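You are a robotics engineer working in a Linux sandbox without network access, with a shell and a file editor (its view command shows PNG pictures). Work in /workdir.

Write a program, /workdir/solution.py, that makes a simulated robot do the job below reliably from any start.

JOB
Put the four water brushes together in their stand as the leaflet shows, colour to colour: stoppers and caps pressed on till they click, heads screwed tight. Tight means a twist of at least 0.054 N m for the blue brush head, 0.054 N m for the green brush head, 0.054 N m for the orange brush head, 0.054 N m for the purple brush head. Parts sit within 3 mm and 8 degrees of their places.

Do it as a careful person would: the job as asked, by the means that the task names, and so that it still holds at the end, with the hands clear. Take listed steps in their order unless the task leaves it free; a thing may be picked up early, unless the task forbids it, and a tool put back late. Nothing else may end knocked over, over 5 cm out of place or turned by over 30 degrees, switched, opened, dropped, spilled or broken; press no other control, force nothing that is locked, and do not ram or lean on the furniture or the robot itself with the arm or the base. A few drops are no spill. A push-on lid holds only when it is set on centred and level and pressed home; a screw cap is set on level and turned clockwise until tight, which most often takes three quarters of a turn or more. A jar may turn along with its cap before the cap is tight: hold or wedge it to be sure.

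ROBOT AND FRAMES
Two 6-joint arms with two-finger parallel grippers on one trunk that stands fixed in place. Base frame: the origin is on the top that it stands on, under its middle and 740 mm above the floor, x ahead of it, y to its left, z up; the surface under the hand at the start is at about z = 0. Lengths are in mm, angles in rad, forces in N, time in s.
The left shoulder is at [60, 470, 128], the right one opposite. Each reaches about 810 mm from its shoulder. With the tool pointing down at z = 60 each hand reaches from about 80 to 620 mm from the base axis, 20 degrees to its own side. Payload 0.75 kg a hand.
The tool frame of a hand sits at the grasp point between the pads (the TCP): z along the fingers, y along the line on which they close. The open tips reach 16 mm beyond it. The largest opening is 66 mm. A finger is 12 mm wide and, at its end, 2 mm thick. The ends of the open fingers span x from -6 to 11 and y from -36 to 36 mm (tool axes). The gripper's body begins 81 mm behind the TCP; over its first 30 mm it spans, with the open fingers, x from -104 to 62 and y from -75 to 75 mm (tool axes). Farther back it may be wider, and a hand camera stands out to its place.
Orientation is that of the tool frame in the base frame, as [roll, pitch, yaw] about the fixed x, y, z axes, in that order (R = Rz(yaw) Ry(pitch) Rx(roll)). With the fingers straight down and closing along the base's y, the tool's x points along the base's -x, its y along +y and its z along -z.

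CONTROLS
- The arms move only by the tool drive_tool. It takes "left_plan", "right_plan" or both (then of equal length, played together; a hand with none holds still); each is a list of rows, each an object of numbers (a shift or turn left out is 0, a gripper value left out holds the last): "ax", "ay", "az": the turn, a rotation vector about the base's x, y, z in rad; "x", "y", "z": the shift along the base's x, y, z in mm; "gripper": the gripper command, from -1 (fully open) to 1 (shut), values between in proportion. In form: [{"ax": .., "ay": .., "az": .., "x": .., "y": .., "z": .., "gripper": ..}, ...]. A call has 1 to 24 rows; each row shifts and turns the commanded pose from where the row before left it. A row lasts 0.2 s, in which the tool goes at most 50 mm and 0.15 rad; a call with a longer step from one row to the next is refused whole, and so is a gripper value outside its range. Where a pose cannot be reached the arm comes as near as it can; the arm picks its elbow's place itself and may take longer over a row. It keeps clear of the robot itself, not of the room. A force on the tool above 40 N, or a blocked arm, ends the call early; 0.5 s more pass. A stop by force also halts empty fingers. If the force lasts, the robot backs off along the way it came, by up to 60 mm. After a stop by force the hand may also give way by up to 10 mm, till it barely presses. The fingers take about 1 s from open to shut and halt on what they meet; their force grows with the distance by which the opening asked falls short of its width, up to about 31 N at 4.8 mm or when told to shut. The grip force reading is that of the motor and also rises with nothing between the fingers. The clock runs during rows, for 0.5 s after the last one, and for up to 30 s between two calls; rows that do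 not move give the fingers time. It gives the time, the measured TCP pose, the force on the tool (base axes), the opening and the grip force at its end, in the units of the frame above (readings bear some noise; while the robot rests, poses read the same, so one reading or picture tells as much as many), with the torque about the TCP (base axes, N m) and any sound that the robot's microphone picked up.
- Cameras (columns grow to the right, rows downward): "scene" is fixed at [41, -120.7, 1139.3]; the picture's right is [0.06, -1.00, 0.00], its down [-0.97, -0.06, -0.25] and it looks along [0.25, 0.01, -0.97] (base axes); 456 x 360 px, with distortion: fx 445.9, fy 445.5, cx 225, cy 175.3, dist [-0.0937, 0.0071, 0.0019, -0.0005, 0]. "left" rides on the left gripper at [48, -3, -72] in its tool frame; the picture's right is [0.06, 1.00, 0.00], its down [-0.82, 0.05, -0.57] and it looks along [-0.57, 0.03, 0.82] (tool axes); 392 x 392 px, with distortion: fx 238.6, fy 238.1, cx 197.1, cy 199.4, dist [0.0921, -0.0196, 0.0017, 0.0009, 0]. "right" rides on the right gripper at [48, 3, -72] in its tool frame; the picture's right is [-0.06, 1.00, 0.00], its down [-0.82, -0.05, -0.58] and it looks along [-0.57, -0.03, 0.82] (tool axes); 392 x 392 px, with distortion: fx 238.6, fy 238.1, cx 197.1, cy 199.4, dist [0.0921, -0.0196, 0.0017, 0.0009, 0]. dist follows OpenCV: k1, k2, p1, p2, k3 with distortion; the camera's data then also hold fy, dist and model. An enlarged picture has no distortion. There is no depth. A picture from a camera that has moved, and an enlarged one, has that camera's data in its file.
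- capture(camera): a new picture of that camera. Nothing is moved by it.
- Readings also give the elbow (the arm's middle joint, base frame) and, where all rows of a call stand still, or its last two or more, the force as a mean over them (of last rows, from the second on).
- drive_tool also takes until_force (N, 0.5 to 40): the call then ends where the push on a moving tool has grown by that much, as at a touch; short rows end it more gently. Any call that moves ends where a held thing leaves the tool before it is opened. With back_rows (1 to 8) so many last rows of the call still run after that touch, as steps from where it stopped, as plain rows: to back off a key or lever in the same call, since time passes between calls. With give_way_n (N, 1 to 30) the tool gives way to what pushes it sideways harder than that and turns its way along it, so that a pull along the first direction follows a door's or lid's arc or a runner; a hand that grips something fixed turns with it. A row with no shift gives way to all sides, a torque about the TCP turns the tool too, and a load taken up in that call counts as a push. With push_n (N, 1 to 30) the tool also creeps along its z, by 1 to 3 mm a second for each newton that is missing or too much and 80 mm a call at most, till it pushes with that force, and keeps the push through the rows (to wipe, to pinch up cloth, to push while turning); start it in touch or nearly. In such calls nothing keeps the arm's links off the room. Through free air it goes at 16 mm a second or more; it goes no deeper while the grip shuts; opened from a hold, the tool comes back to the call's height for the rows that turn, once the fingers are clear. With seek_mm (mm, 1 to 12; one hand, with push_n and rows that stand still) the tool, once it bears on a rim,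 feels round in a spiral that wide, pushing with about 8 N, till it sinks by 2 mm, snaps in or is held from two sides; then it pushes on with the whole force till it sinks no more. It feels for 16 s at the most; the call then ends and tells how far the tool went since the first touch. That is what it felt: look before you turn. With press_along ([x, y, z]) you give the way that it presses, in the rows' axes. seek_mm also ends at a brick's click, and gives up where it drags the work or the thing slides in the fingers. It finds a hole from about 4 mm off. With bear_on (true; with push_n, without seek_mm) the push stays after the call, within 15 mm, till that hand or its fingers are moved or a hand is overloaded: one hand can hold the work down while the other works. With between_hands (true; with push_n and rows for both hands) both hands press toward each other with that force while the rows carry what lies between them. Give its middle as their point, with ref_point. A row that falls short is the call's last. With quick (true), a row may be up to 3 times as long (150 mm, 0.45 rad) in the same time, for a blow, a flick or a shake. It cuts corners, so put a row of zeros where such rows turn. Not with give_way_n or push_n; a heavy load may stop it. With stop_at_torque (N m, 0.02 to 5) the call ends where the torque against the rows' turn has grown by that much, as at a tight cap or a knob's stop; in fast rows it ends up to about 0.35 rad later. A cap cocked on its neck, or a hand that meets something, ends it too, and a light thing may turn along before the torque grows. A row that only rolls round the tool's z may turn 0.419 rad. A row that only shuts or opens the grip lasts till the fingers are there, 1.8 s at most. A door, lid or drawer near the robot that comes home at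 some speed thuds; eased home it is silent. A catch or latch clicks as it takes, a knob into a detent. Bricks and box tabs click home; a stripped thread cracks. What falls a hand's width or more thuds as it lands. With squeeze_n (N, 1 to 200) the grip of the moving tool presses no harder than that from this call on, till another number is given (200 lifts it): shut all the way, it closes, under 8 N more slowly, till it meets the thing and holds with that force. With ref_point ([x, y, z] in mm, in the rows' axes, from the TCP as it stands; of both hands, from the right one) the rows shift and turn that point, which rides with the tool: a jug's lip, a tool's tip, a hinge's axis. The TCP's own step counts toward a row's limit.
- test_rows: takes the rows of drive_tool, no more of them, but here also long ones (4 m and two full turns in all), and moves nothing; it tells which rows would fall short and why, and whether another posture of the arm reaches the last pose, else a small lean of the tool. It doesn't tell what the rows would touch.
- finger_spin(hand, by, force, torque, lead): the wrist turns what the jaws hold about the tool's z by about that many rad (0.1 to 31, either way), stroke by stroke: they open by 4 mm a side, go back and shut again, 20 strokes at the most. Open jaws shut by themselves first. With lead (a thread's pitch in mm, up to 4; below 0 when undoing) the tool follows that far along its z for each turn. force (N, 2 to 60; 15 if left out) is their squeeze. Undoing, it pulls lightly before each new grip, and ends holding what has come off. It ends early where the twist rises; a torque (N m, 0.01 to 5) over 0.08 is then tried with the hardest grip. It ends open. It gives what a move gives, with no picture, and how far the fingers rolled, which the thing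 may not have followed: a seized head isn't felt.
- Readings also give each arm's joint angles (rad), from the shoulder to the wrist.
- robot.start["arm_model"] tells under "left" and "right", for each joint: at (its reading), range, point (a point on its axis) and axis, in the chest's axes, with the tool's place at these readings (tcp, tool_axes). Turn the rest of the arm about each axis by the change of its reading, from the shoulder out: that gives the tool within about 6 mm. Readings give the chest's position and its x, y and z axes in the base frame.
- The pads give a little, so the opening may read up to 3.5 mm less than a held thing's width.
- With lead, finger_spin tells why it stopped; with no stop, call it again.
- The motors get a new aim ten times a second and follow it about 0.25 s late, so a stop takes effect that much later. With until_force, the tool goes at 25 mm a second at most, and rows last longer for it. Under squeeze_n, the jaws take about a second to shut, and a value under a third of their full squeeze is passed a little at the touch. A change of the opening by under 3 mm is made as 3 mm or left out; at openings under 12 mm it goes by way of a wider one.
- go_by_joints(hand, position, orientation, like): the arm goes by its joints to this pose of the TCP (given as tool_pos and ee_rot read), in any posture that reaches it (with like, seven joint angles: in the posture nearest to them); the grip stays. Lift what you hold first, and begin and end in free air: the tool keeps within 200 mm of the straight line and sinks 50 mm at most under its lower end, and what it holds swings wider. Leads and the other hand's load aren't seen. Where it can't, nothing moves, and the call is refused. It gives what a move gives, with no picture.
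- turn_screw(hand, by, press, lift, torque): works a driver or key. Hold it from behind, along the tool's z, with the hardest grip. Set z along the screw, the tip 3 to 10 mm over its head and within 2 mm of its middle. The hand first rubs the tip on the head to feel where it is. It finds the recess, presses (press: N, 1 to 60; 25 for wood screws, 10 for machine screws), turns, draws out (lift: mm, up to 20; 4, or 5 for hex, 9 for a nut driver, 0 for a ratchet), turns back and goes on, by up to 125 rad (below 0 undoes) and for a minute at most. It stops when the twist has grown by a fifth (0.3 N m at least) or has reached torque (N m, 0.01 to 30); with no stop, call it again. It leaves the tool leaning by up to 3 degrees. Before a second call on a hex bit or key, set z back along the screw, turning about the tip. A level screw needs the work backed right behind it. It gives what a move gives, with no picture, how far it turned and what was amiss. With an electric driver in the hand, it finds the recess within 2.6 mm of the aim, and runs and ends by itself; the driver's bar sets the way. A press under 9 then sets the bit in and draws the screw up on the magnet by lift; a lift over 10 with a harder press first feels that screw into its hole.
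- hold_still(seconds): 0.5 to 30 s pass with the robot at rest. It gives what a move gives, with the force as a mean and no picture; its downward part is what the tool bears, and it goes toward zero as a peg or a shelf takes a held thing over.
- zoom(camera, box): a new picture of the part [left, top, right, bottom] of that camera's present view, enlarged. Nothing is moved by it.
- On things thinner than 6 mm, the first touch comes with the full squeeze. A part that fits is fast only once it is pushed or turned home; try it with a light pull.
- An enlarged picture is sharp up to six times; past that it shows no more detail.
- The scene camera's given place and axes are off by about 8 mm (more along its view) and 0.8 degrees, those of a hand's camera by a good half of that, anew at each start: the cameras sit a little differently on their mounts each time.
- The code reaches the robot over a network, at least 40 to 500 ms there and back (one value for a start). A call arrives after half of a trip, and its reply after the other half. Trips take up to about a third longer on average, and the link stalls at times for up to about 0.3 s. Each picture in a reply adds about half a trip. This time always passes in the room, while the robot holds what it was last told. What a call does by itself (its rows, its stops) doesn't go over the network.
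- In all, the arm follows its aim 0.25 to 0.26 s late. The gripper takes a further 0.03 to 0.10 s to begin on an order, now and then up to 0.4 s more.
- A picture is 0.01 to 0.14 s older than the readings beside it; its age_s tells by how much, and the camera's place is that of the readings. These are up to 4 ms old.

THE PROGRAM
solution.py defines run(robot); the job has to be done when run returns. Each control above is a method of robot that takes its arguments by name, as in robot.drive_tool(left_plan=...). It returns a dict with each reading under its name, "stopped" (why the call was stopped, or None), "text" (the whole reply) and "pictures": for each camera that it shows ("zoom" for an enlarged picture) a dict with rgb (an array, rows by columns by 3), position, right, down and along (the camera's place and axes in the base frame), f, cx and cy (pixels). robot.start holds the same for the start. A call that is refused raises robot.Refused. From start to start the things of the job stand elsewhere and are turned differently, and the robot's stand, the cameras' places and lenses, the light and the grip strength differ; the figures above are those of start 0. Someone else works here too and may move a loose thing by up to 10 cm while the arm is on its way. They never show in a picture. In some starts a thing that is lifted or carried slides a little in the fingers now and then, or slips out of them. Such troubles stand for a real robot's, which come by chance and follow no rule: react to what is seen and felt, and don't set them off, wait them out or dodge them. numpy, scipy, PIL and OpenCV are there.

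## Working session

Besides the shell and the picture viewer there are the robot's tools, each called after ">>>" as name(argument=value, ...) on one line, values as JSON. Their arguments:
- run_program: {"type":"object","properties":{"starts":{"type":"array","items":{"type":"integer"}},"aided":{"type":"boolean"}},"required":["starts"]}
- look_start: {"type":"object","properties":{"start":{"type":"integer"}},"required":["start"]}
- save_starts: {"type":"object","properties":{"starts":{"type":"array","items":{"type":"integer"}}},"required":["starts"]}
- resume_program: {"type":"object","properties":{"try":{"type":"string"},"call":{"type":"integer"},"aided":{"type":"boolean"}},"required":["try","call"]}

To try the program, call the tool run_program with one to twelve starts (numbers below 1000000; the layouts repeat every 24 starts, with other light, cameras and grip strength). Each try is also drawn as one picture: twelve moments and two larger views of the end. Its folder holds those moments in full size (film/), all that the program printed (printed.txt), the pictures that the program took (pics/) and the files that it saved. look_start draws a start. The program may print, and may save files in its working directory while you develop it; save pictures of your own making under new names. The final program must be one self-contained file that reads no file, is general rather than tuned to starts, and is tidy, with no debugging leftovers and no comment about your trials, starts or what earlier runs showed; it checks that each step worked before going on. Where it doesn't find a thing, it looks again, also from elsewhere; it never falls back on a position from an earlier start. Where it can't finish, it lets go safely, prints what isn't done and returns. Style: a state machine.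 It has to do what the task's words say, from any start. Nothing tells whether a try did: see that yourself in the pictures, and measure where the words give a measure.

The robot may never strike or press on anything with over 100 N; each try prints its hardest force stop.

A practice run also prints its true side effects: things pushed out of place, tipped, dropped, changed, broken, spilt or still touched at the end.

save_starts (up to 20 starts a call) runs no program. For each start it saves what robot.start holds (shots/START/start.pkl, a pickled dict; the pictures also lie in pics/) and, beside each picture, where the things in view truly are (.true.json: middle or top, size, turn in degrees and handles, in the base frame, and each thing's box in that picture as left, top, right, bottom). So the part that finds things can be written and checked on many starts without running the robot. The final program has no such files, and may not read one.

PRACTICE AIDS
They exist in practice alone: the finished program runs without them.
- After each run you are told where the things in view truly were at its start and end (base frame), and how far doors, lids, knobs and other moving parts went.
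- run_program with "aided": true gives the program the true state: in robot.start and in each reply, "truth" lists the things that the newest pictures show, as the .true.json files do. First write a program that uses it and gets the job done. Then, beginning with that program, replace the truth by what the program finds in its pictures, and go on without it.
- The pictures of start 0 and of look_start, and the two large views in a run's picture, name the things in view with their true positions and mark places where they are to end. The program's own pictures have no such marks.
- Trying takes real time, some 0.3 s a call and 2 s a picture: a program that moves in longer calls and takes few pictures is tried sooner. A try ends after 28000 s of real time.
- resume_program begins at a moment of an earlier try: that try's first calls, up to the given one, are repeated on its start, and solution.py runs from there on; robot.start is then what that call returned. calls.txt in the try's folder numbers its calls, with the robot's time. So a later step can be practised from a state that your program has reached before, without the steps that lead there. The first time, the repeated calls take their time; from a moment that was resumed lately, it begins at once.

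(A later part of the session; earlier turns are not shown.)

>>> run_program(starts=[120,127,129,130,132,133,134,135,136,137,139,142])

```text
start 120: the program ran to its end; ended at 1623 s after 985 calls; force stops 0; side effects: none; picture: runs/034_start120/film.png
truly, at the start (base frame, mm): brush stand middle [312.0, 25.0, 23.0], turned -1.0 degrees; blue brush barrel middle [282.0, 168.0, 8.0], turned -90.0 degrees; green brush barrel middle [208.0, 265.0, 8.0], turned -130.0 degrees; orange brush barrel middle [345.0, 106.0, 8.0], turned -97.0 degrees; purple brush barrel middle [426.0, 211.0, 8.0], turned -68.0 degrees; blue stopper middle [200.0, -68.0, 6.0], turned 142.0 degrees; blue brush head middle [338.0, -76.0, 10.0], turned -114.0 degrees; blue brush cap middle [307.0, -162.0, 9.0], turned 107.0 degrees; green stopper middle [202.0, -127.0, 6.0], turned -152.0 degrees; green brush head middle [448.0, -136.0, 10.0], turned -72.0 degrees; green brush cap middle [288.0, -86.0, 9.0], turned -83.0 degrees; orange stopper middle [437.0, -189.0, 6.0], turned 47.0 degrees; orange brush head middle [397.0, -500.0, 8.0], turned -40.0 degrees; orange brush cap middle [348.0, -195.0, 9.0], turned -43.0 degrees; purple stopper middle [362.0, -472.0, 6.0], turned -12.0 degrees; purple brush head middle [246.0, -458.0, 8.0], turned -108.0 degrees
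truly, at the end (base frame, mm): brush stand middle [312.0, 25.0, 23.0], turned -1.0 degrees; blue brush barrel middle [222.0, 31.0, 65.0], turned 174.0 degrees; green brush barrel middle [282.0, 30.0, 65.0], turned 174.0 degrees; orange brush barrel middle [342.0, 28.0, 65.0], turned 178.0 degrees; purple brush barrel middle [402.0, 27.0, 65.0], turned 177.0 degrees; blue brush head middle [222.0, 31.0, 129.0], turned -156.0 degrees; blue brush cap middle [222.0, 31.0, 150.0], turned -153.0 degrees; green brush head middle [282.0, 30.0, 131.0], turned -82.0 degrees; green brush cap middle [282.0, 30.0, 150.0], turned -82.0 degrees; orange brush head middle [342.0, 28.0, 132.0], turned -61.0 degrees; orange brush cap middle [342.0, 28.0, 150.0], turned -78.0 degrees; purple brush head middle [402.0, 27.0, 133.0], turned -77.0 degrees; purple brush cap middle [402.0, 27.0, 150.0], turned -76.0 degrees; pocket brush middle [317.0, 502.0, 15.0], turned -90.0 degrees; pink eraser middle [310.0, 395.0, 7.0], turned -98.0 degrees; sketching pen middle [273.0, 502.0, 15.0], turned -90.0 degrees
All four brushes are put together.

start 127: the program ran to its end; ended at 1645 s after 1033 calls; force stops 0; side effects: none; picture: runs/034_start127/film.png
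truly, at the start (base frame, mm): brush stand middle [372.0, -6.0, 23.0], turned -93.0 degrees; blue brush barrel middle [457.0, 227.0, 8.0], turned -70.0 degrees; green brush barrel middle [338.0, 315.0, 8.0], turned -89.0 degrees; orange brush barrel middle [324.0, 197.0, 8.0], turned -109.0 degrees; purple brush barrel middle [296.0, 262.0, 8.0], turned -101.0 degrees; blue stopper middle [247.0, -64.0, 6.0], turned -46.0 degrees; blue brush head middle [431.0, -307.0, 24.0], turned -160.0 degrees; blue brush cap middle [193.0, -366.0, 9.0], turned -43.0 degrees; green brush head middle [447.0, -399.0, 10.0], turned -56.0 degrees; green brush cap middle [235.0, 104.0, 9.0], turned -59.0 degrees; orange brush head middle [268.0, -150.0, 8.0], turned -149.0 degrees; orange brush cap middle [237.0, -298.0, 9.0], turned -153.0 degrees; purple stopper middle [271.0, -472.0, 6.0], turned 116.0 degrees; purple brush head middle [233.0, -374.0, 8.0], turned 150.0 degrees; purple brush cap middle [257.0, 6.0, 9.0], turned -52.0 degrees; leaflet middle [576.0, -41.0, 133.0], turned -95.0 degrees
truly, at the end (base frame, mm): brush stand middle [372.0, -6.0, 23.0], turned -93.0 degrees; blue brush barrel middle [381.0, 83.0, 65.0], turned -98.0 degrees; green brush barrel middle [378.0, 24.0, 65.0], turned -98.0 degrees; orange brush barrel middle [374.0, -36.0, 65.0], turned -90.0 degrees; purple brush barrel middle [370.0, -97.0, 65.0], turned -97.0 degrees; blue stopper middle [381.0, 83.0, 113.0], turned 17.0 degrees; blue brush head middle [381.0, 83.0, 129.0], turned -172.0 degrees; blue brush cap middle [381.0, 83.0, 150.0], turned -138.0 degrees; green brush head middle [378.0, 24.0, 131.0], turned 174.0 degrees; green brush cap middle [378.0, 24.0, 150.0], turned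 176.0 degrees; orange brush head middle [374.0, -36.0, 132.0], turned -170.0 degrees; orange brush cap middle [374.0, -36.0, 150.0], turned 163.0 degrees; purple brush head middle [370.0, -97.0, 133.0], turned -76.0 degrees; purple brush cap middle [370.0, -97.0, 150.0], turned 160.0 degrees; pink eraser middle [310.0, 445.0, 7.0], turned -98.0 degrees; blotting block middle [390.0, 455.0, 10.0], turned -84.0 degrees
All four brushes are put together.

start 129: the program ran to its end; ended at 1613 s after 1029 calls; force stops 0; side effects: none; picture: runs/034_start129/film.png
truly, at the start (base frame, mm): brush stand middle [266.0, 52.0, 23.0], turned 175.0 degrees; blue brush barrel middle [219.0, 200.0, 8.0], turned -83.0 degrees; green brush barrel middle [403.0, 338.0, 8.0], turned -81.0 degrees; orange brush barrel middle [245.0, 145.0, 8.0], turned -84.0 degrees; purple brush barrel middle [271.0, 272.0, 8.0], turned -121.0 degrees; blue brush head middle [347.0, -94.0, 10.0], turned -76.0 degrees; blue brush cap middle [135.0, -153.0, 9.0], turned -177.0 degrees; green brush head middle [293.0, -222.0, 22.0], turned 76.0 degrees; green brush cap middle [411.0, -363.0, 9.0], turned 4.0 degrees; orange stopper middle [249.0, -136.0, 6.0], turned -65.0 degrees; orange brush head middle [155.0, -201.0, 8.0], turned 179.0 degrees; orange brush cap middle [184.0, -367.0, 9.0], turned -21.0 degrees; purple brush head middle [215.0, -108.0, 8.0], turned -82.0 degrees; purple brush cap middle [369.0, -186.0, 23.0], turned 132.0 degrees; peg board middle [290.0, -275.0, 11.0], turned -90.0 degrees; leaflet middle [538.0, 20.0, 133.0], turned -93.0 degrees
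truly, at the end (base frame, mm): brush stand middle [266.0, 52.0, 23.0], turned 175.0 degrees; blue brush barrel middle [355.0, 40.0, 65.0], turned 173.0 degrees; green brush barrel middle [295.0, 45.0, 65.0], turned 172.0 degrees; orange brush barrel middle [236.0, 50.0, 65.0], turned 172.0 degrees; purple brush barrel middle [176.0, 54.0, 65.0], turned 174.0 degrees; blue brush head middle [355.0, 40.0, 129.0], turned -81.0 degrees; blue brush cap middle [355.0, 40.0, 150.0], turned -65.0 degrees; green brush head middle [295.0, 45.0, 131.0], turned 130.0 degrees; green brush cap middle [295.0, 45.0, 150.0], turned -84.0 degrees; orange stopper middle [236.0, 50.0, 113.0], turned -68.0 degrees; orange brush head middle [236.0, 50.0, 132.0], turned -89.0 degrees; orange brush cap middle [236.0, 50.0, 150.0], turned -96.0 degrees; purple brush head middle [176.0, 54.0, 133.0], turned -82.0 degrees; purple brush cap middle [176.0, 54.0, 150.0], turned -68.0 degrees; blotting block middle [340.0, 455.0, 10.0], turned -84.0 degrees; pink eraser middle [260.0, 445.0, 7.0], turned -98.0 degrees
All four brushes are put together.

start 130: the program ran to its end; ended at 1477 s after 987 calls; force stops 0; side effects: none; picture: runs/034_start130/film.png
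truly, at the start (base frame, mm): brush stand middle [334.0, -25.0, 23.0], turned -91.0 degrees; blue brush barrel middle [300.0, 202.0, 8.0], turned -76.0 degrees; green brush barrel middle [270.0, 321.0, 8.0], turned -85.0 degrees; orange brush barrel middle [388.0, 141.0, 8.0], turned -82.0 degrees; purple brush barrel middle [428.0, 242.0, 8.0], turned -81.0 degrees; blue brush head middle [393.0, -426.0, 10.0], turned -6.0 degrees; blue brush cap middle [217.0, -217.0, 9.0], turned -5.0 degrees; green brush head middle [234.0, -421.0, 10.0], turned -80.0 degrees; green brush cap middle [233.0, -158.0, 9.0], turned -123.0 degrees; orange brush head middle [232.0, 47.0, 8.0], turned 83.0 degrees; orange brush cap middle [279.0, -440.0, 9.0], turned -100.0 degrees; purple stopper middle [427.0, -122.0, 6.0], turned 114.0 degrees; purple brush head middle [451.0, -86.0, 8.0], turned 150.0 degrees; purple brush cap middle [219.0, -47.0, 9.0], turned -158.0 degrees; peg board middle [340.0, -275.0, 11.0], turned -90.0 degrees; leaflet middle [595.0, -101.0, 133.0], turned -94.0 degrees
truly, at the end (base frame, mm): brush stand middle [334.0, -25.0, 23.0], turned -91.0 degrees; blue brush barrel middle [340.0, 65.0, 65.0], turned -91.0 degrees; green brush barrel middle [338.0, 5.0, 65.0], turned -94.0 degrees; orange brush barrel middle [337.0, -55.0, 65.0], turned -92.0 degrees; purple brush barrel middle [336.0, -115.0, 65.0], turned -93.0 degrees; blue brush head middle [340.0, 65.0, 129.0], turned 179.0 degrees; blue brush cap middle [340.0, 65.0, 150.0], turned -165.0 degrees; green brush cap middle [338.0, 5.0, 150.0], turned 161.0 degrees; orange brush head middle [337.0, -55.0, 132.0], turned 179.0 degrees; orange brush cap middle [337.0, -55.0, 150.0],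 turned 154.0 degrees; purple brush head middle [336.0, -115.0, 133.0], turned 140.0 degrees; purple brush cap middle [336.0, -115.0, 150.0], turned -49.0 degrees; pink eraser middle [310.0, 445.0, 7.0], turned -98.0 degrees; blotting block middle [390.0, 455.0, 10.0], turned -84.0 degrees; pocket brush middle [317.0, 552.0, 15.0], turned -90.0 degrees; little water cup middle [390.0, 525.0, 11.0], turned 90.0 degrees
All four brushes are put together.

start 132: the program ran to its end; ended at 1745 s after 1000 calls; force stops 0; side effects: none; picture: runs/034_start132/film.png
truly, at the start (base frame, mm): brush stand middle [268.0, -44.0, 23.0], turned 0.0 degrees; blue brush barrel middle [323.0, 197.0, 8.0], turned -91.0 degrees; green brush barrel middle [236.0, 340.0, 8.0], turned -62.0 degrees; orange brush barrel middle [396.0, 106.0, 8.0], turned -61.0 degrees; purple brush barrel middle [352.0, 251.0, 8.0], turned -102.0 degrees; blue stopper middle [364.0, -140.0, 6.0], turned -16.0 degrees; blue brush head middle [459.0, -304.0, 10.0], turned 129.0 degrees; blue brush cap middle [351.0, -322.0, 23.0], turned -55.0 degrees; green stopper middle [86.0, -190.0, 6.0], turned -166.0 degrees; green brush head middle [463.0, -183.0, 10.0], turned -55.0 degrees; green brush cap middle [318.0, -419.0, 9.0], turned -125.0 degrees; orange stopper middle [468.0, -322.0, 6.0], turned -5.0 degrees; orange brush head middle [251.0, 75.0, 8.0], turned 2.0 degrees; orange brush cap middle [410.0, -231.0, 23.0], turned -166.0 degrees; purple stopper middle [318.0, -155.0, 6.0], turned -177.0 degrees; purple brush head middle [261.0, -155.0, 13.0], turned 24.0 degrees
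truly, at the end (base frame, mm): brush stand middle [268.0, -44.0, 23.0], turned 0.0 degrees; blue brush barrel middle [177.0, -40.0, 65.0], turned -180.0 degrees; green brush barrel middle [238.0, -40.0, 65.0], turned 175.0 degrees; orange brush barrel middle [298.0, -40.0, 65.0], turned -180.0 degrees; purple brush barrel middle [358.0, -39.0, 65.0], turned 176.0 degrees; blue stopper middle [177.0, -40.0, 113.0], turned -63.0 degrees; blue brush head middle [177.0, -40.0, 129.0], turned 46.0 degrees; blue brush cap middle [177.0, -40.0, 150.0], turned -79.0 degrees; green brush head middle [238.0, -40.0, 131.0], turned -88.0 degrees; green brush cap middle [238.0, -40.0, 150.0], turned -64.0 degrees; orange brush head middle [298.0, -40.0, 132.0], turned 90.0 degrees; orange brush cap middle [298.0, -40.0, 150.0], turned -86.0 degrees; purple stopper middle [358.0, -39.0, 113.0], turned -49.0 degrees; purple brush head middle [358.0, -39.0, 133.0], turned -66.0 degrees; purple brush cap middle [358.0, -39.0, 150.0], turned -48.0 degrees; pink eraser middle [310.0, 445.0, 7.0], turned -98.0 degrees
All four brushes are put together.

start 133: the program ran to its end; ended at 1842 s after 1069 calls; force stops 0; side effects: none; picture: runs/034_start133/film.png
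truly, at the start (base frame, mm): brush stand middle [347.0, -30.0, 23.0], turned -91.0 degrees; blue brush barrel middle [212.0, 164.0, 8.0], turned -101.0 degrees; green brush barrel middle [462.0, 307.0, 8.0], turned -109.0 degrees; orange brush barrel middle [351.0, 182.0, 8.0], turned -108.0 degrees; purple brush barrel middle [238.0, 283.0, 8.0], turned -109.0 degrees; blue stopper middle [284.0, -251.0, 14.0], turned -44.0 degrees; blue brush head middle [326.0, -414.0, 10.0], turned -110.0 degrees; blue brush cap middle [245.0, -29.0, 9.0], turned -164.0 degrees; green stopper middle [102.0, -213.0, 6.0], turned 6.0 degrees; green brush cap middle [459.0, 60.0, 9.0], turned -65.0 degrees; orange stopper middle [266.0, -107.0, 6.0], turned -109.0 degrees; orange brush head middle [466.0, 119.0, 8.0], turned -98.0 degrees; orange brush cap middle [455.0, -192.0, 9.0], turned -60.0 degrees; purple stopper middle [225.0, 28.0, 6.0], turned 62.0 degrees; purple brush head middle [183.0, -137.0, 8.0], turned -152.0 degrees; purple brush cap middle [323.0, -229.0, 23.0], turned -12.0 degrees
truly, at the end (base frame, mm): brush stand middle [347.0, -30.0, 23.0], turned -91.0 degrees; blue brush barrel middle [353.0, 60.0, 65.0], turned -92.0 degrees; green brush barrel middle [352.0, 0.0, 65.0], turned -94.0 degrees; orange brush barrel middle [350.0, -60.0, 65.0], turned -96.0 degrees; purple brush barrel middle [349.0, -120.0, 65.0], turned -91.0 degrees; blue brush head middle [353.0, 60.0, 129.0], turned 170.0 degrees; blue brush cap middle [353.0, 60.0, 150.0], turned 54.0 degrees; green brush head middle [352.0, 0.0, 131.0], turned -175.0 degrees; green brush cap middle [352.0, 0.0, 150.0], turned -169.0 degrees; orange brush head middle [350.0, -60.0, 132.0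], turned 174.0 degrees; orange brush cap middle [350.0, -60.0, 150.0], turned 159.0 degrees; purple brush head middle [349.0, -120.0, 133.0], turned -43.0 degrees; purple brush cap middle [349.0, -120.0, 150.0], turned -62.0 degrees; pink eraser middle [310.0, 445.0, 7.0], turned -98.0 degrees; blotting block middle [390.0, 455.0, 10.0], turned -84.0 degrees; pocket brush middle [317.0, 552.0, 15.0], turned -90.0 degrees
All four brushes are put together.

start 134: the program ran to its end; ended at 1604 s after 1040 calls; force stops 0; side effects: none; picture: runs/034_start134/film.png
truly, at the start (base frame, mm): brush stand middle [255.0, -128.0, 23.0], turned -176.0 degrees; blue brush barrel middle [345.0, 157.0, 8.0], turned -82.0 degrees; green brush barrel middle [296.0, 294.0, 8.0], turned -62.0 degrees; orange brush barrel middle [211.0, 66.0, 8.0], turned -124.0 degrees; purple brush barrel middle [206.0, 201.0, 8.0], turned -82.0 degrees; blue stopper middle [444.0, -317.0, 6.0], turned 42.0 degrees; blue brush head middle [309.0, -443.0, 10.0], turned 46.0 degrees; blue brush cap middle [200.0, -332.0, 9.0], turned -78.0 degrees; green brush head middle [274.0, -457.0, 10.0], turned -57.0 degrees; green brush cap middle [282.0, -385.0, 23.0], turned -11.0 degrees; orange brush head middle [170.0, -18.0, 8.0], turned -22.0 degrees; orange brush cap middle [220.0, -293.0, 9.0], turned -121.0 degrees; purple stopper middle [190.0, -296.0, 6.0], turned 167.0 degrees; purple brush head middle [192.0, -236.0, 8.0], turned -19.0 degrees; purple brush cap middle [350.0, -20.0, 9.0], turned -76.0 degrees; little water cup middle [390.0, 475.0, 11.0], turned 90.0 degrees
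truly, at the end (base frame, mm): brush stand middle [255.0, -128.0, 23.0], turned -176.0 degrees; blue brush barrel middle [345.0, -126.0, 65.0], turned -178.0 degrees; green brush barrel middle [285.0, -130.0, 65.0], turned -172.0 degrees; orange brush barrel middle [225.0, -134.0, 65.0], turned -1.0 degrees; purple brush barrel middle [165.0, -137.0, 65.0], turned -179.0 degrees; blue brush head middle [345.0, -126.0, 129.0], turned -46.0 degrees; blue brush cap middle [345.0, -126.0, 150.0], turned -31.0 degrees; green brush head middle [285.0, -130.0, 131.0], turned -66.0 degrees; green brush cap middle [285.0, -130.0, 150.0], turned -81.0 degrees; orange brush head middle [225.0, -134.0, 132.0], turned -78.0 degrees; orange brush cap middle [225.0, -134.0, 150.0], turned -58.0 degrees; purple brush head middle [165.0, -137.0, 133.0], turned 168.0 degrees; purple brush cap middle [165.0, -137.0, 150.0], turned 79.0 degrees; pocket brush middle [317.0, 502.0, 15.0], turned -90.0 degrees; sketching pen middle [273.0, 502.0, 15.0], turned -90.0 degrees; blotting block middle [390.0, 405.0, 10.0], turned -84.0 degrees
All four brushes are put together.

start 135: the program ran to its end; ended at 1890 s after 1045 calls; force stops 0; side effects: none; picture: runs/034_start135/film.png
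truly, at the start (base frame, mm): brush stand middle [340.0, -20.0, 23.0], turned -90.0 degrees; blue brush barrel middle [368.0, 214.0, 8.0], turned -93.0 degrees; green brush barrel middle [452.0, 291.0, 8.0], turned -70.0 degrees; orange brush barrel middle [222.0, 109.0, 8.0], turned -54.0 degrees; purple brush barrel middle [292.0, 282.0, 8.0], turned -119.0 degrees; blue stopper middle [143.0, -236.0, 6.0], turned -69.0 degrees; blue brush head middle [486.0, -378.0, 9.0], turned 152.0 degrees; blue brush cap middle [229.0, -108.0, 9.0], turned 34.0 degrees; green stopper middle [194.0, -160.0, 6.0], turned -16.0 degrees; green brush head middle [443.0, -107.0, 10.0], turned 162.0 degrees; green brush cap middle [454.0, -379.0, 9.0], turned 55.0 degrees; orange stopper middle [161.0, -195.0, 6.0], turned -13.0 degrees; orange brush head middle [342.0, -431.0, 8.0], turned 9.0 degrees; orange brush cap middle [415.0, -193.0, 23.0], turned -4.0 degrees; purple stopper middle [196.0, -14.0, 6.0], turned -61.0 degrees; purple brush head middle [378.0, -443.0, 8.0], turned -12.0 degrees
truly, at the end (base frame, mm): brush stand middle [340.0, -20.0, 23.0], turned -90.0 degrees; blue brush barrel middle [344.0, 70.0, 65.0], turned -94.0 degrees; green brush barrel middle [344.0, 10.0, 65.0], turned -90.0 degrees; orange brush barrel middle [344.0, -50.0, 65.0], turned -95.0 degrees; purple brush barrel middle [344.0, -110.0, 65.0], turned -94.0 degrees; blue brush head middle [344.0, 70.0, 129.0], turned 141.0 degrees; blue brush cap middle [344.0, 70.0, 150.0], turned -166.0 degrees; green brush head middle [344.0, 10.0, 131.0], turned 166.0 degrees; green brush cap middle [344.0, 10.0, 150.0], turned -162.0 degrees; orange brush head middle [344.0, -50.0, 132.0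], turned -172.0 degrees; orange brush cap middle [344.0, -50.0, 150.0], turned 164.0 degrees; purple brush head middle [344.0, -110.0, 133.0], turned -47.0 degrees; purple brush cap middle [344.0, -110.0, 150.0], turned 133.0 degrees; pink eraser middle [310.0, 445.0, 7.0], turned -98.0 degrees; blotting block middle [390.0, 455.0, 10.0], turned -84.0 degrees; pocket brush middle [317.0, 552.0, 15.0], turned -90.0 degrees
All four brushes are put together.

start 136: the program ran to its end; ended at 1786 s after 963 calls; force stops 0; side effects: none; picture: runs/034_start136/film.png
truly, at the start (base frame, mm): brush stand middle [356.0, -5.0, 23.0], turned -92.0 degrees; blue brush barrel middle [354.0, 210.0, 8.0], turned -93.0 degrees; green brush barrel middle [238.0, 334.0, 8.0], turned -59.0 degrees; orange brush barrel middle [296.0, 152.0, 8.0], turned -92.0 degrees; purple brush barrel middle [370.0, 297.0, 8.0], turned -110.0 degrees; blue stopper middle [203.0, 0.0, 6.0], turned 116.0 degrees; blue brush head middle [409.0, -396.0, 10.0], turned -94.0 degrees; blue brush cap middle [256.0, 4.0, 9.0], turned 44.0 degrees; green stopper middle [198.0, -61.0, 6.0], turned -134.0 degrees; green brush head middle [478.0, -298.0, 10.0], turned -126.0 degrees; green brush cap middle [191.0, -232.0, 9.0], turned -171.0 degrees; orange brush head middle [188.0, -146.0, 8.0], turned 164.0 degrees; orange brush cap middle [441.0, -124.0, 9.0], turned -146.0 degrees; purple stopper middle [174.0, -388.0, 6.0], turned -97.0 degrees; purple brush head middle [227.0, -265.0, 8.0], turned 145.0 degrees; purple brush cap middle [301.0, -343.0, 23.0], turned 73.0 degrees
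truly, at the end (base frame, mm): brush stand middle [357.0, -5.0, 23.0], turned -93.0 degrees; blue brush barrel middle [366.0, 85.0, 65.0], turned -93.0 degrees; green brush barrel middle [363.0, 26.0, 65.0], turned -92.0 degrees; orange brush barrel middle [360.0, -34.0, 65.0], turned -92.0 degrees; purple brush barrel middle [357.0, -95.0, 65.0], turned -97.0 degrees; blue brush head middle [366.0, 85.0, 129.0], turned -170.0 degrees; blue brush cap middle [366.0, 85.0, 150.0], turned 41.0 degrees; green brush head middle [363.0, 26.0, 131.0], turned 166.0 degrees; green brush cap middle [363.0, 26.0, 150.0], turned 178.0 degrees; orange brush head middle [360.0, -34.0, 132.0], turned 172.0 degrees; orange brush cap middle [360.0, -34.0, 150.0], turned 148.0 degrees; purple brush head middle [357.0, -95.0, 133.0], turned -65.0 degrees; purple brush cap middle [357.0, -95.0, 150.0], turned -47.0 degrees; pink eraser middle [310.0, 445.0, 7.0], turned -98.0 degrees; blotting block middle [390.0, 455.0, 10.0], turned -84.0 degrees; pocket brush middle [317.0, 552.0, 15.0], turned -90.0 degrees
All four brushes are put together.

start 137: the program ran to its end; ended at 1998 s after 1098 calls; force stops 0; side effects: none; picture: runs/034_start137/film.png
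truly, at the start (base frame, mm): brush stand middle [353.0, -26.0, 23.0], turned -89.0 degrees; blue brush barrel middle [330.0, 212.0, 8.0], turned -94.0 degrees; green brush barrel middle [230.0, 315.0, 8.0], turned -68.0 degrees; orange brush barrel middle [453.0, 151.0, 8.0], turned -68.0 degrees; purple brush barrel middle [422.0, 257.0, 8.0], turned -92.0 degrees; blue stopper middle [464.0, -240.0, 6.0], turned 45.0 degrees; blue brush head middle [294.0, -395.0, 10.0], turned -89.0 degrees; blue brush cap middle [442.0, -31.0, 9.0], turned 12.0 degrees; green brush head middle [230.0, -249.0, 10.0], turned -117.0 degrees; green brush cap middle [505.0, -175.0, 9.0], turned -107.0 degrees; orange stopper middle [429.0, -74.0, 6.0], turned -67.0 degrees; orange brush head middle [212.0, -313.0, 8.0], turned -127.0 degrees; orange brush cap middle [266.0, -152.0, 9.0], turned -32.0 degrees; purple brush head middle [427.0, 33.0, 9.0], turned -14.0 degrees; purple brush cap middle [474.0, -126.0, 9.0], turned -51.0 degrees; peg board middle [340.0, -275.0, 11.0], turned -90.0 degrees
truly, at the end (base frame, mm): brush stand middle [353.0, -27.0, 23.0], turned -89.0 degrees; blue brush barrel middle [354.0, 64.0, 65.0], turned -93.0 degrees; green brush barrel middle [356.0, 4.0, 65.0], turned -89.0 degrees; orange brush barrel middle [358.0, -56.0, 65.0], turned -89.0 degrees; purple brush barrel middle [359.0, -116.0, 65.0], turned -89.0 degrees; blue brush head middle [354.0, 64.0, 129.0], turned 173.0 degrees; blue brush cap middle [354.0, 64.0, 150.0], turned 175.0 degrees; green brush head middle [356.0, 4.0, 131.0], turned 172.0 degrees; green brush cap middle [356.0, 4.0, 150.0], turned 167.0 degrees; orange stopper middle [358.0, -56.0, 113.0], turned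 162.0 degrees; orange brush head middle [358.0, -56.0, 132.0], turned -170.0 degrees; orange brush cap middle [358.0, -56.0, 150.0], turned 168.0 degrees; purple brush head middle [359.0, -116.0, 133.0], turned -156.0 degrees; purple brush cap middle [359.0, -116.0, 150.0], turned -50.0 degrees; pink eraser middle [310.0, 445.0, 7.0], turned -98.0 degrees; blotting block middle [390.0, 455.0, 10.0], turned -84.0 degrees
All four brushes are put together.

start 139: the program ran to its end; ended at 2130 s after 1082 calls; force stops 0; side effects: none; picture: runs/034_start139/film.png
truly, at the start (base frame, mm): brush stand middle [208.0, -6.0, 23.0], turned 1.0 degrees; blue brush barrel middle [308.0, 89.0, 8.0], turned -67.0 degrees; green brush barrel middle [209.0, 237.0, 8.0], turned -124.0 degrees; orange brush barrel middle [453.0, 170.0, 8.0], turned -116.0 degrees; purple brush barrel middle [422.0, 281.0, 8.0], turned -87.0 degrees; blue stopper middle [136.0, -324.0, 6.0], turned 79.0 degrees; blue brush head middle [336.0, -136.0, 10.0], turned -110.0 degrees; blue brush cap middle [370.0, -410.0, 9.0], turned 111.0 degrees; green stopper middle [490.0, -276.0, 6.0], turned -8.0 degrees; green brush head middle [272.0, -134.0, 10.0], turned -64.0 degrees; orange stopper middle [421.0, -34.0, 6.0], turned -58.0 degrees; orange brush head middle [246.0, -105.0, 8.0], turned 75.0 degrees; orange brush cap middle [198.0, -360.0, 9.0], turned -132.0 degrees; purple stopper middle [230.0, -301.0, 6.0], turned -155.0 degrees; purple brush head middle [379.0, -439.0, 8.0], turned -71.0 degrees; purple brush cap middle [223.0, -218.0, 9.0], turned -97.0 degrees
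truly, at the end (base frame, mm): brush stand middle [208.0, -6.0, 23.0], turned 1.0 degrees; blue brush barrel middle [119.0, -3.0, 65.0], turned -180.0 degrees; green brush barrel middle [179.0, -2.0, 65.0], turned 177.0 degrees; orange brush barrel middle [238.0, -2.0, 65.0], turned 177.0 degrees; purple brush barrel middle [298.0, -1.0, 65.0], turned 176.0 degrees; blue brush head middle [119.0, -3.0, 129.0], turned -62.0 degrees; blue brush cap middle [119.0, -3.0, 150.0], turned 125.0 degrees; green brush head middle [179.0, -2.0, 131.0], turned -116.0 degrees; green brush cap middle [179.0, -2.0, 150.0], turned -74.0 degrees; orange stopper middle [238.0, -2.0, 113.0], turned 56.0 degrees; orange brush head middle [238.0, -2.0, 132.0], turned 85.0 degrees; orange brush cap middle [238.0, -2.0, 150.0], turned -61.0 degrees; purple brush head middle [298.0, -1.0, 133.0], turned -7.0 degrees; purple brush cap middle [298.0, -1.0, 150.0], turned -32.0 degrees; peg board middle [340.0, -275.0, 11.0], turned -90.0 degrees
All four brushes are put together.

start 142: the program ran to its end; ended at 1740 s after 1090 calls; force stops 0; side effects: none; picture: runs/034_start142/film.png
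truly, at the start (base frame, mm): brush stand middle [355.0, -76.0, 23.0], turned -84.0 degrees; blue brush barrel middle [207.0, 155.0, 8.0], turned -127.0 degrees; green brush barrel middle [271.0, 302.0, 8.0], turned -92.0 degrees; orange brush barrel middle [430.0, 129.0, 8.0], turned -70.0 degrees; purple brush barrel middle [286.0, 240.0, 8.0], turned -108.0 degrees; blue brush head middle [267.0, -298.0, 24.0], turned 110.0 degrees; blue brush cap middle [121.0, -165.0, 9.0], turned -141.0 degrees; green stopper middle [450.0, -296.0, 6.0], turned -145.0 degrees; green brush head middle [209.0, -465.0, 10.0], turned -97.0 degrees; green brush cap middle [373.0, -415.0, 23.0], turned -53.0 degrees; orange stopper middle [469.0, -385.0, 6.0], turned 39.0 degrees; orange brush head middle [118.0, -205.0, 8.0], turned 96.0 degrees; orange brush cap middle [162.0, -178.0, 9.0], turned -157.0 degrees; purple stopper middle [343.0, -496.0, 6.0], turned -76.0 degrees; purple brush head middle [239.0, -52.0, 8.0], turned -126.0 degrees; purple brush cap middle [257.0, -87.0, 9.0], turned -120.0 degrees
truly, at the end (base frame, mm): brush stand middle [355.0, -76.0, 23.0], turned -84.0 degrees; blue brush barrel middle [349.0, 14.0, 65.0], turned -89.0 degrees; green brush barrel middle [356.0, -45.0, 65.0], turned -88.0 degrees; orange brush barrel middle [362.0, -105.0, 65.0], turned -86.0 degrees; purple brush barrel middle [369.0, -165.0, 65.0], turned -86.0 degrees; blue brush head middle [349.0, 14.0, 129.0], turned 147.0 degrees; blue brush cap middle [349.0, 14.0, 150.0], turned 155.0 degrees; green brush head middle [356.0, -45.0, 131.0], turned -166.0 degrees; green brush cap middle [356.0, -45.0, 150.0], turned 151.0 degrees; orange brush head middle [362.0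, -105.0, 132.0], turned 157.0 degrees; orange brush cap middle [362.0, -105.0, 150.0], turned 171.0 degrees; purple brush head middle [369.0, -165.0, 133.0], turned -74.0 degrees; purple brush cap middle [369.0, -165.0, 150.0], turned -53.0 degrees; pocket brush middle [317.0, 502.0, 15.0], turned -90.0 degrees; blotting block middle [390.0, 405.0, 10.0], turned -84.0 degrees; sketching pen middle [273.0, 502.0, 15.0], turned -90.0 degrees
All four brushes are put together.
```

```bash
cd /workdir && md5sum solution.py && ls -d runs/034* && for d in runs/034_start*; do echo "== $d"; ls $d | tr '\n' ' '; echo; wc -l $d/calls.txt; cat $d/printed.txt | tail -5; done; head -20 $(ls -d runs/034_start* | head -1)/calls.txt | cut -c1-300
```

```text
6717f23703c055311417742484990fcc  solution.py
runs/034_start120
runs/034_start127
runs/034_start129
runs/034_start130
runs/034_start132
runs/034_start133
runs/034_start134
runs/034_start135
runs/034_start136
runs/034_start137
runs/034_start139
runs/034_start142
== runs/034_start120
calls.txt film film.png pics printed.txt solution.py 
985 runs/034_start120/calls.txt
All four brushes are put together.
== runs/034_start127
calls.txt film film.png pics printed.txt solution.py 
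1033 runs/034_start127/calls.txt
All four brushes are put together.
== runs/034_start129
calls.txt film film.png pics printed.txt solution.py 
1029 runs/034_start129/calls.txt
All four brushes are put together.
== runs/034_start130
calls.txt film film.png pics printed.txt solution.py 
987 runs/034_start130/calls.txt
All four brushes are put together.
== runs/034_start132
calls.txt film film.png pics printed.txt solution.py 
999 runs/034_start132/calls.txt
All four brushes are put together.
== runs/034_start133
calls.txt film film.png pics printed.txt solution.py 
1066 runs/034_start133/calls.txt
All four brushes are put together.
== runs/034_start134
calls.txt film film.png pics printed.txt solution.py 
1037 runs/034_start134/calls.txt
All four brushes are put together.
== runs/034_start135
calls.txt film film.png pics printed.txt solution.py 
1043 runs/034_start135/calls.txt
All four brushes are put together.
== runs/034_start136
calls.txt film film.png pics printed.txt solution.py 
962 runs/034_start136/calls.txt
All four brushes are put together.
== runs/034_start137
calls.txt film film.png pics printed.txt solution.py 
1096 runs/034_start137/calls.txt
All four brushes are put together.
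== runs/034_start139
calls.txt film film.png pics printed.txt solution.py 
1080 runs/034_start139/calls.txt
All four brushes are put together.
== runs/034_start142
calls.txt film film.png pics printed.txt solution.py 
1087 runs/034_start142/calls.txt
All four brushes are put together.
1 1.1 s go_by_joints
2 2.6 s go_by_joints
3 4.8 s go_by_joints
4 5.9 s hold_still
5 6.1 s zoom
6 8.6 s go_by_joints
7 9.7 s hold_still
8 9.9 s zoom
9 12.0 s go_by_joints
10 13.2 s hold_still
11 13.3 s zoom
12 16.3 s go_by_joints
13 17.4 s hold_still
14 17.6 s zoom
15 19.7 s go_by_joints
16 20.9 s hold_still
17 21.0 s zoom
18 23.2 s go_by_joints
19 24.4 s hold_still
20 24.6 s zoom
```

```bash
cd /workdir && wc -l solution.py && grep -n -i -E "DBG|debug|open\(|pickle|truth|start [0-9]|run 0|trial" solution.py | head -20; grep -n "print(" solution.py | head -20
```

```text
2402 solution.py
2395:                print(f"While clearing away: {trouble}.")
2397:        print("Not done: " + ", ".join(left) if left else "All four brushes are put together.")
```

```bash
cd /workdir && for d in runs/034_start*; do cmp -s $d/solution.py solution.py && s=same || s=DIFF; echo "$d $s $(tail -1 $d/calls.txt) | $(awk '{ $1="";$2="";$3=""; print }' $d/calls.txt | sort | uniq -c | tr -s ' ' | tr '\n' ';')"; done; grep -l -i -E "left the tool|thud" runs/034_start*/calls.txt runs/034_start*/printed.txt; sed -n 2340,2402p solution.py
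```

```text
runs/034_start120 same 985 1622.7 s go_by_joints |  402 drive_tool; 259 go_by_joints; 146 hold_still; 178 zoom;
runs/034_start127 same 1033 1645.0 s go_by_joints |  422 drive_tool; 275 go_by_joints; 152 hold_still; 184 zoom;
runs/034_start129 same 1029 1613.0 s go_by_joints |  427 drive_tool; 274 go_by_joints; 148 hold_still; 180 zoom;
runs/034_start130 same 987 1476.5 s go_by_joints |  415 drive_tool; 255 go_by_joints; 142 hold_still; 175 zoom;
runs/034_start132 same 999 1744.6 s go_by_joints |  431 drive_tool; 240 go_by_joints; 147 hold_still; 181 zoom;
runs/034_start133 same 1066 1842.3 s go_by_joints |  470 drive_tool; 272 go_by_joints; 146 hold_still; 178 zoom;
runs/034_start134 same 1037 1604.2 s go_by_joints |  442 drive_tool; 260 go_by_joints; 150 hold_still; 185 zoom;
runs/034_start135 same 1043 1889.4 s go_by_joints |  463 drive_tool; 258 go_by_joints; 145 hold_still; 177 zoom;
runs/034_start136 same 962 1786.1 s go_by_joints |  405 drive_tool; 245 go_by_joints; 140 hold_still; 172 zoom;
runs/034_start137 same 1096 1997.7 s go_by_joints |  487 drive_tool; 271 go_by_joints; 153 hold_still; 185 zoom;
runs/034_start139 same 1080 2130.2 s go_by_joints |  473 drive_tool; 266 go_by_joints; 154 hold_still; 187 zoom;
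runs/034_start142 same 1087 1739.5 s go_by_joints |  470 drive_tool; 279 go_by_joints; 153 hold_still; 185 zoom;
            arm.set_opening(28)
            if arm.twist(first - way * arm.command[5], 0.4)[1]:
                raise Trouble("the hand met something as it turned back")
        part.fastened = stops == 2
        part.pushes += 1
        arm.glide(arm.chain.forward(above), 50)
        return State.CHECK

    # -- troubles and the end

    def withdraw(self, arm):
        """Takes a hand out from among things: straight up with a load, backwards without."""
        if self.world.clearance(arm, arm.true_angles()) < (25 if arm.load else 8):
            arm.relax()
            if arm.load:
                arm.draw_back([25 * Z, 45 * Z, 70 * Z])
            else:
                arm.set_opening(max(arm.opening, 2 * self.part.radius + 7))
                arm.draw_back([10 * Z - reach * arm.tool().axis for reach in (35, 55)] + [45 * Z])

    def recover(self):
        """Frees the hand after a trouble, and decides from where to go on."""
        self.setbacks += 1
        self.views, part = [], self.part
        if self.setbacks > (self.MOST_SETBACKS + 5 if part else 4):
            return State.FINISH
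        if part is None:
            return State.CALIBRATE
        part.failures += 1
        if part.holder:
            self.check_hold()
        for arm in self.world.arms:
            self.withdraw(arm)
        if part.holder and (part.failures % 3 == 0 or part.failures >= self.MOST_FAILURES or self.setbacks > self.MOST_SETBACKS):
            return State.LAY_ASIDE
        if isinstance(self.trouble, StandMoved):
            return State.LOCATE
        return State.LINE_UP if part.holder else State.CHOOSE

    def locate(self):
        """Finds the stand again after it was moved."""
        part = self.part
        arm = part.holder.other if part.holder else self.world.nearest_arm(self.world.stand.p)
        self.eyes.locate_stand(arm)
        self.eyes.sight_stand(arm, Eyes.STAND_LOOKS[:3])
        return State.LINE_UP if part.holder else State.CHOOSE

    def finish(self):
        """Lays down what is still held and takes the hands away, in up to three goes; tells what is not done."""
        for arm in 3 * self.world.arms:
            try:
                if arm.load:
                    self.lay_aside()
                arm.park()
            except (Trouble, self.robot.Refused) as trouble:
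                print(f"While clearing away: {trouble}.")
        left = [part.name for part in self.world.parts.values() if not part.done]
        print("Not done: " + ", ".join(left) if left else "All four brushes are put together.")
        return State.DONE


def run(robot):
    Job(robot).run()
```

View /workdir/runs/034_start137/film.png

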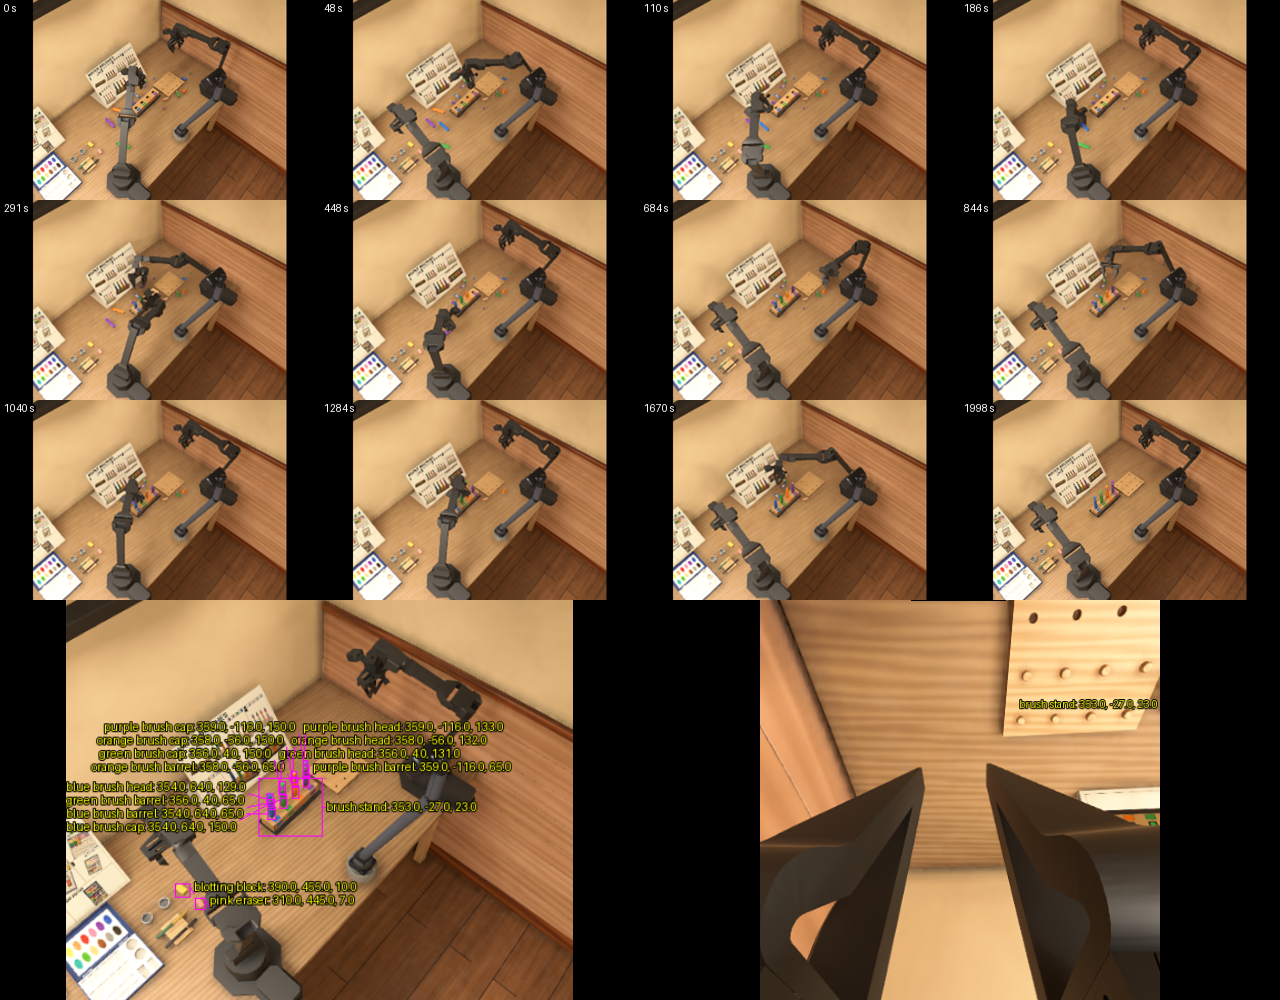

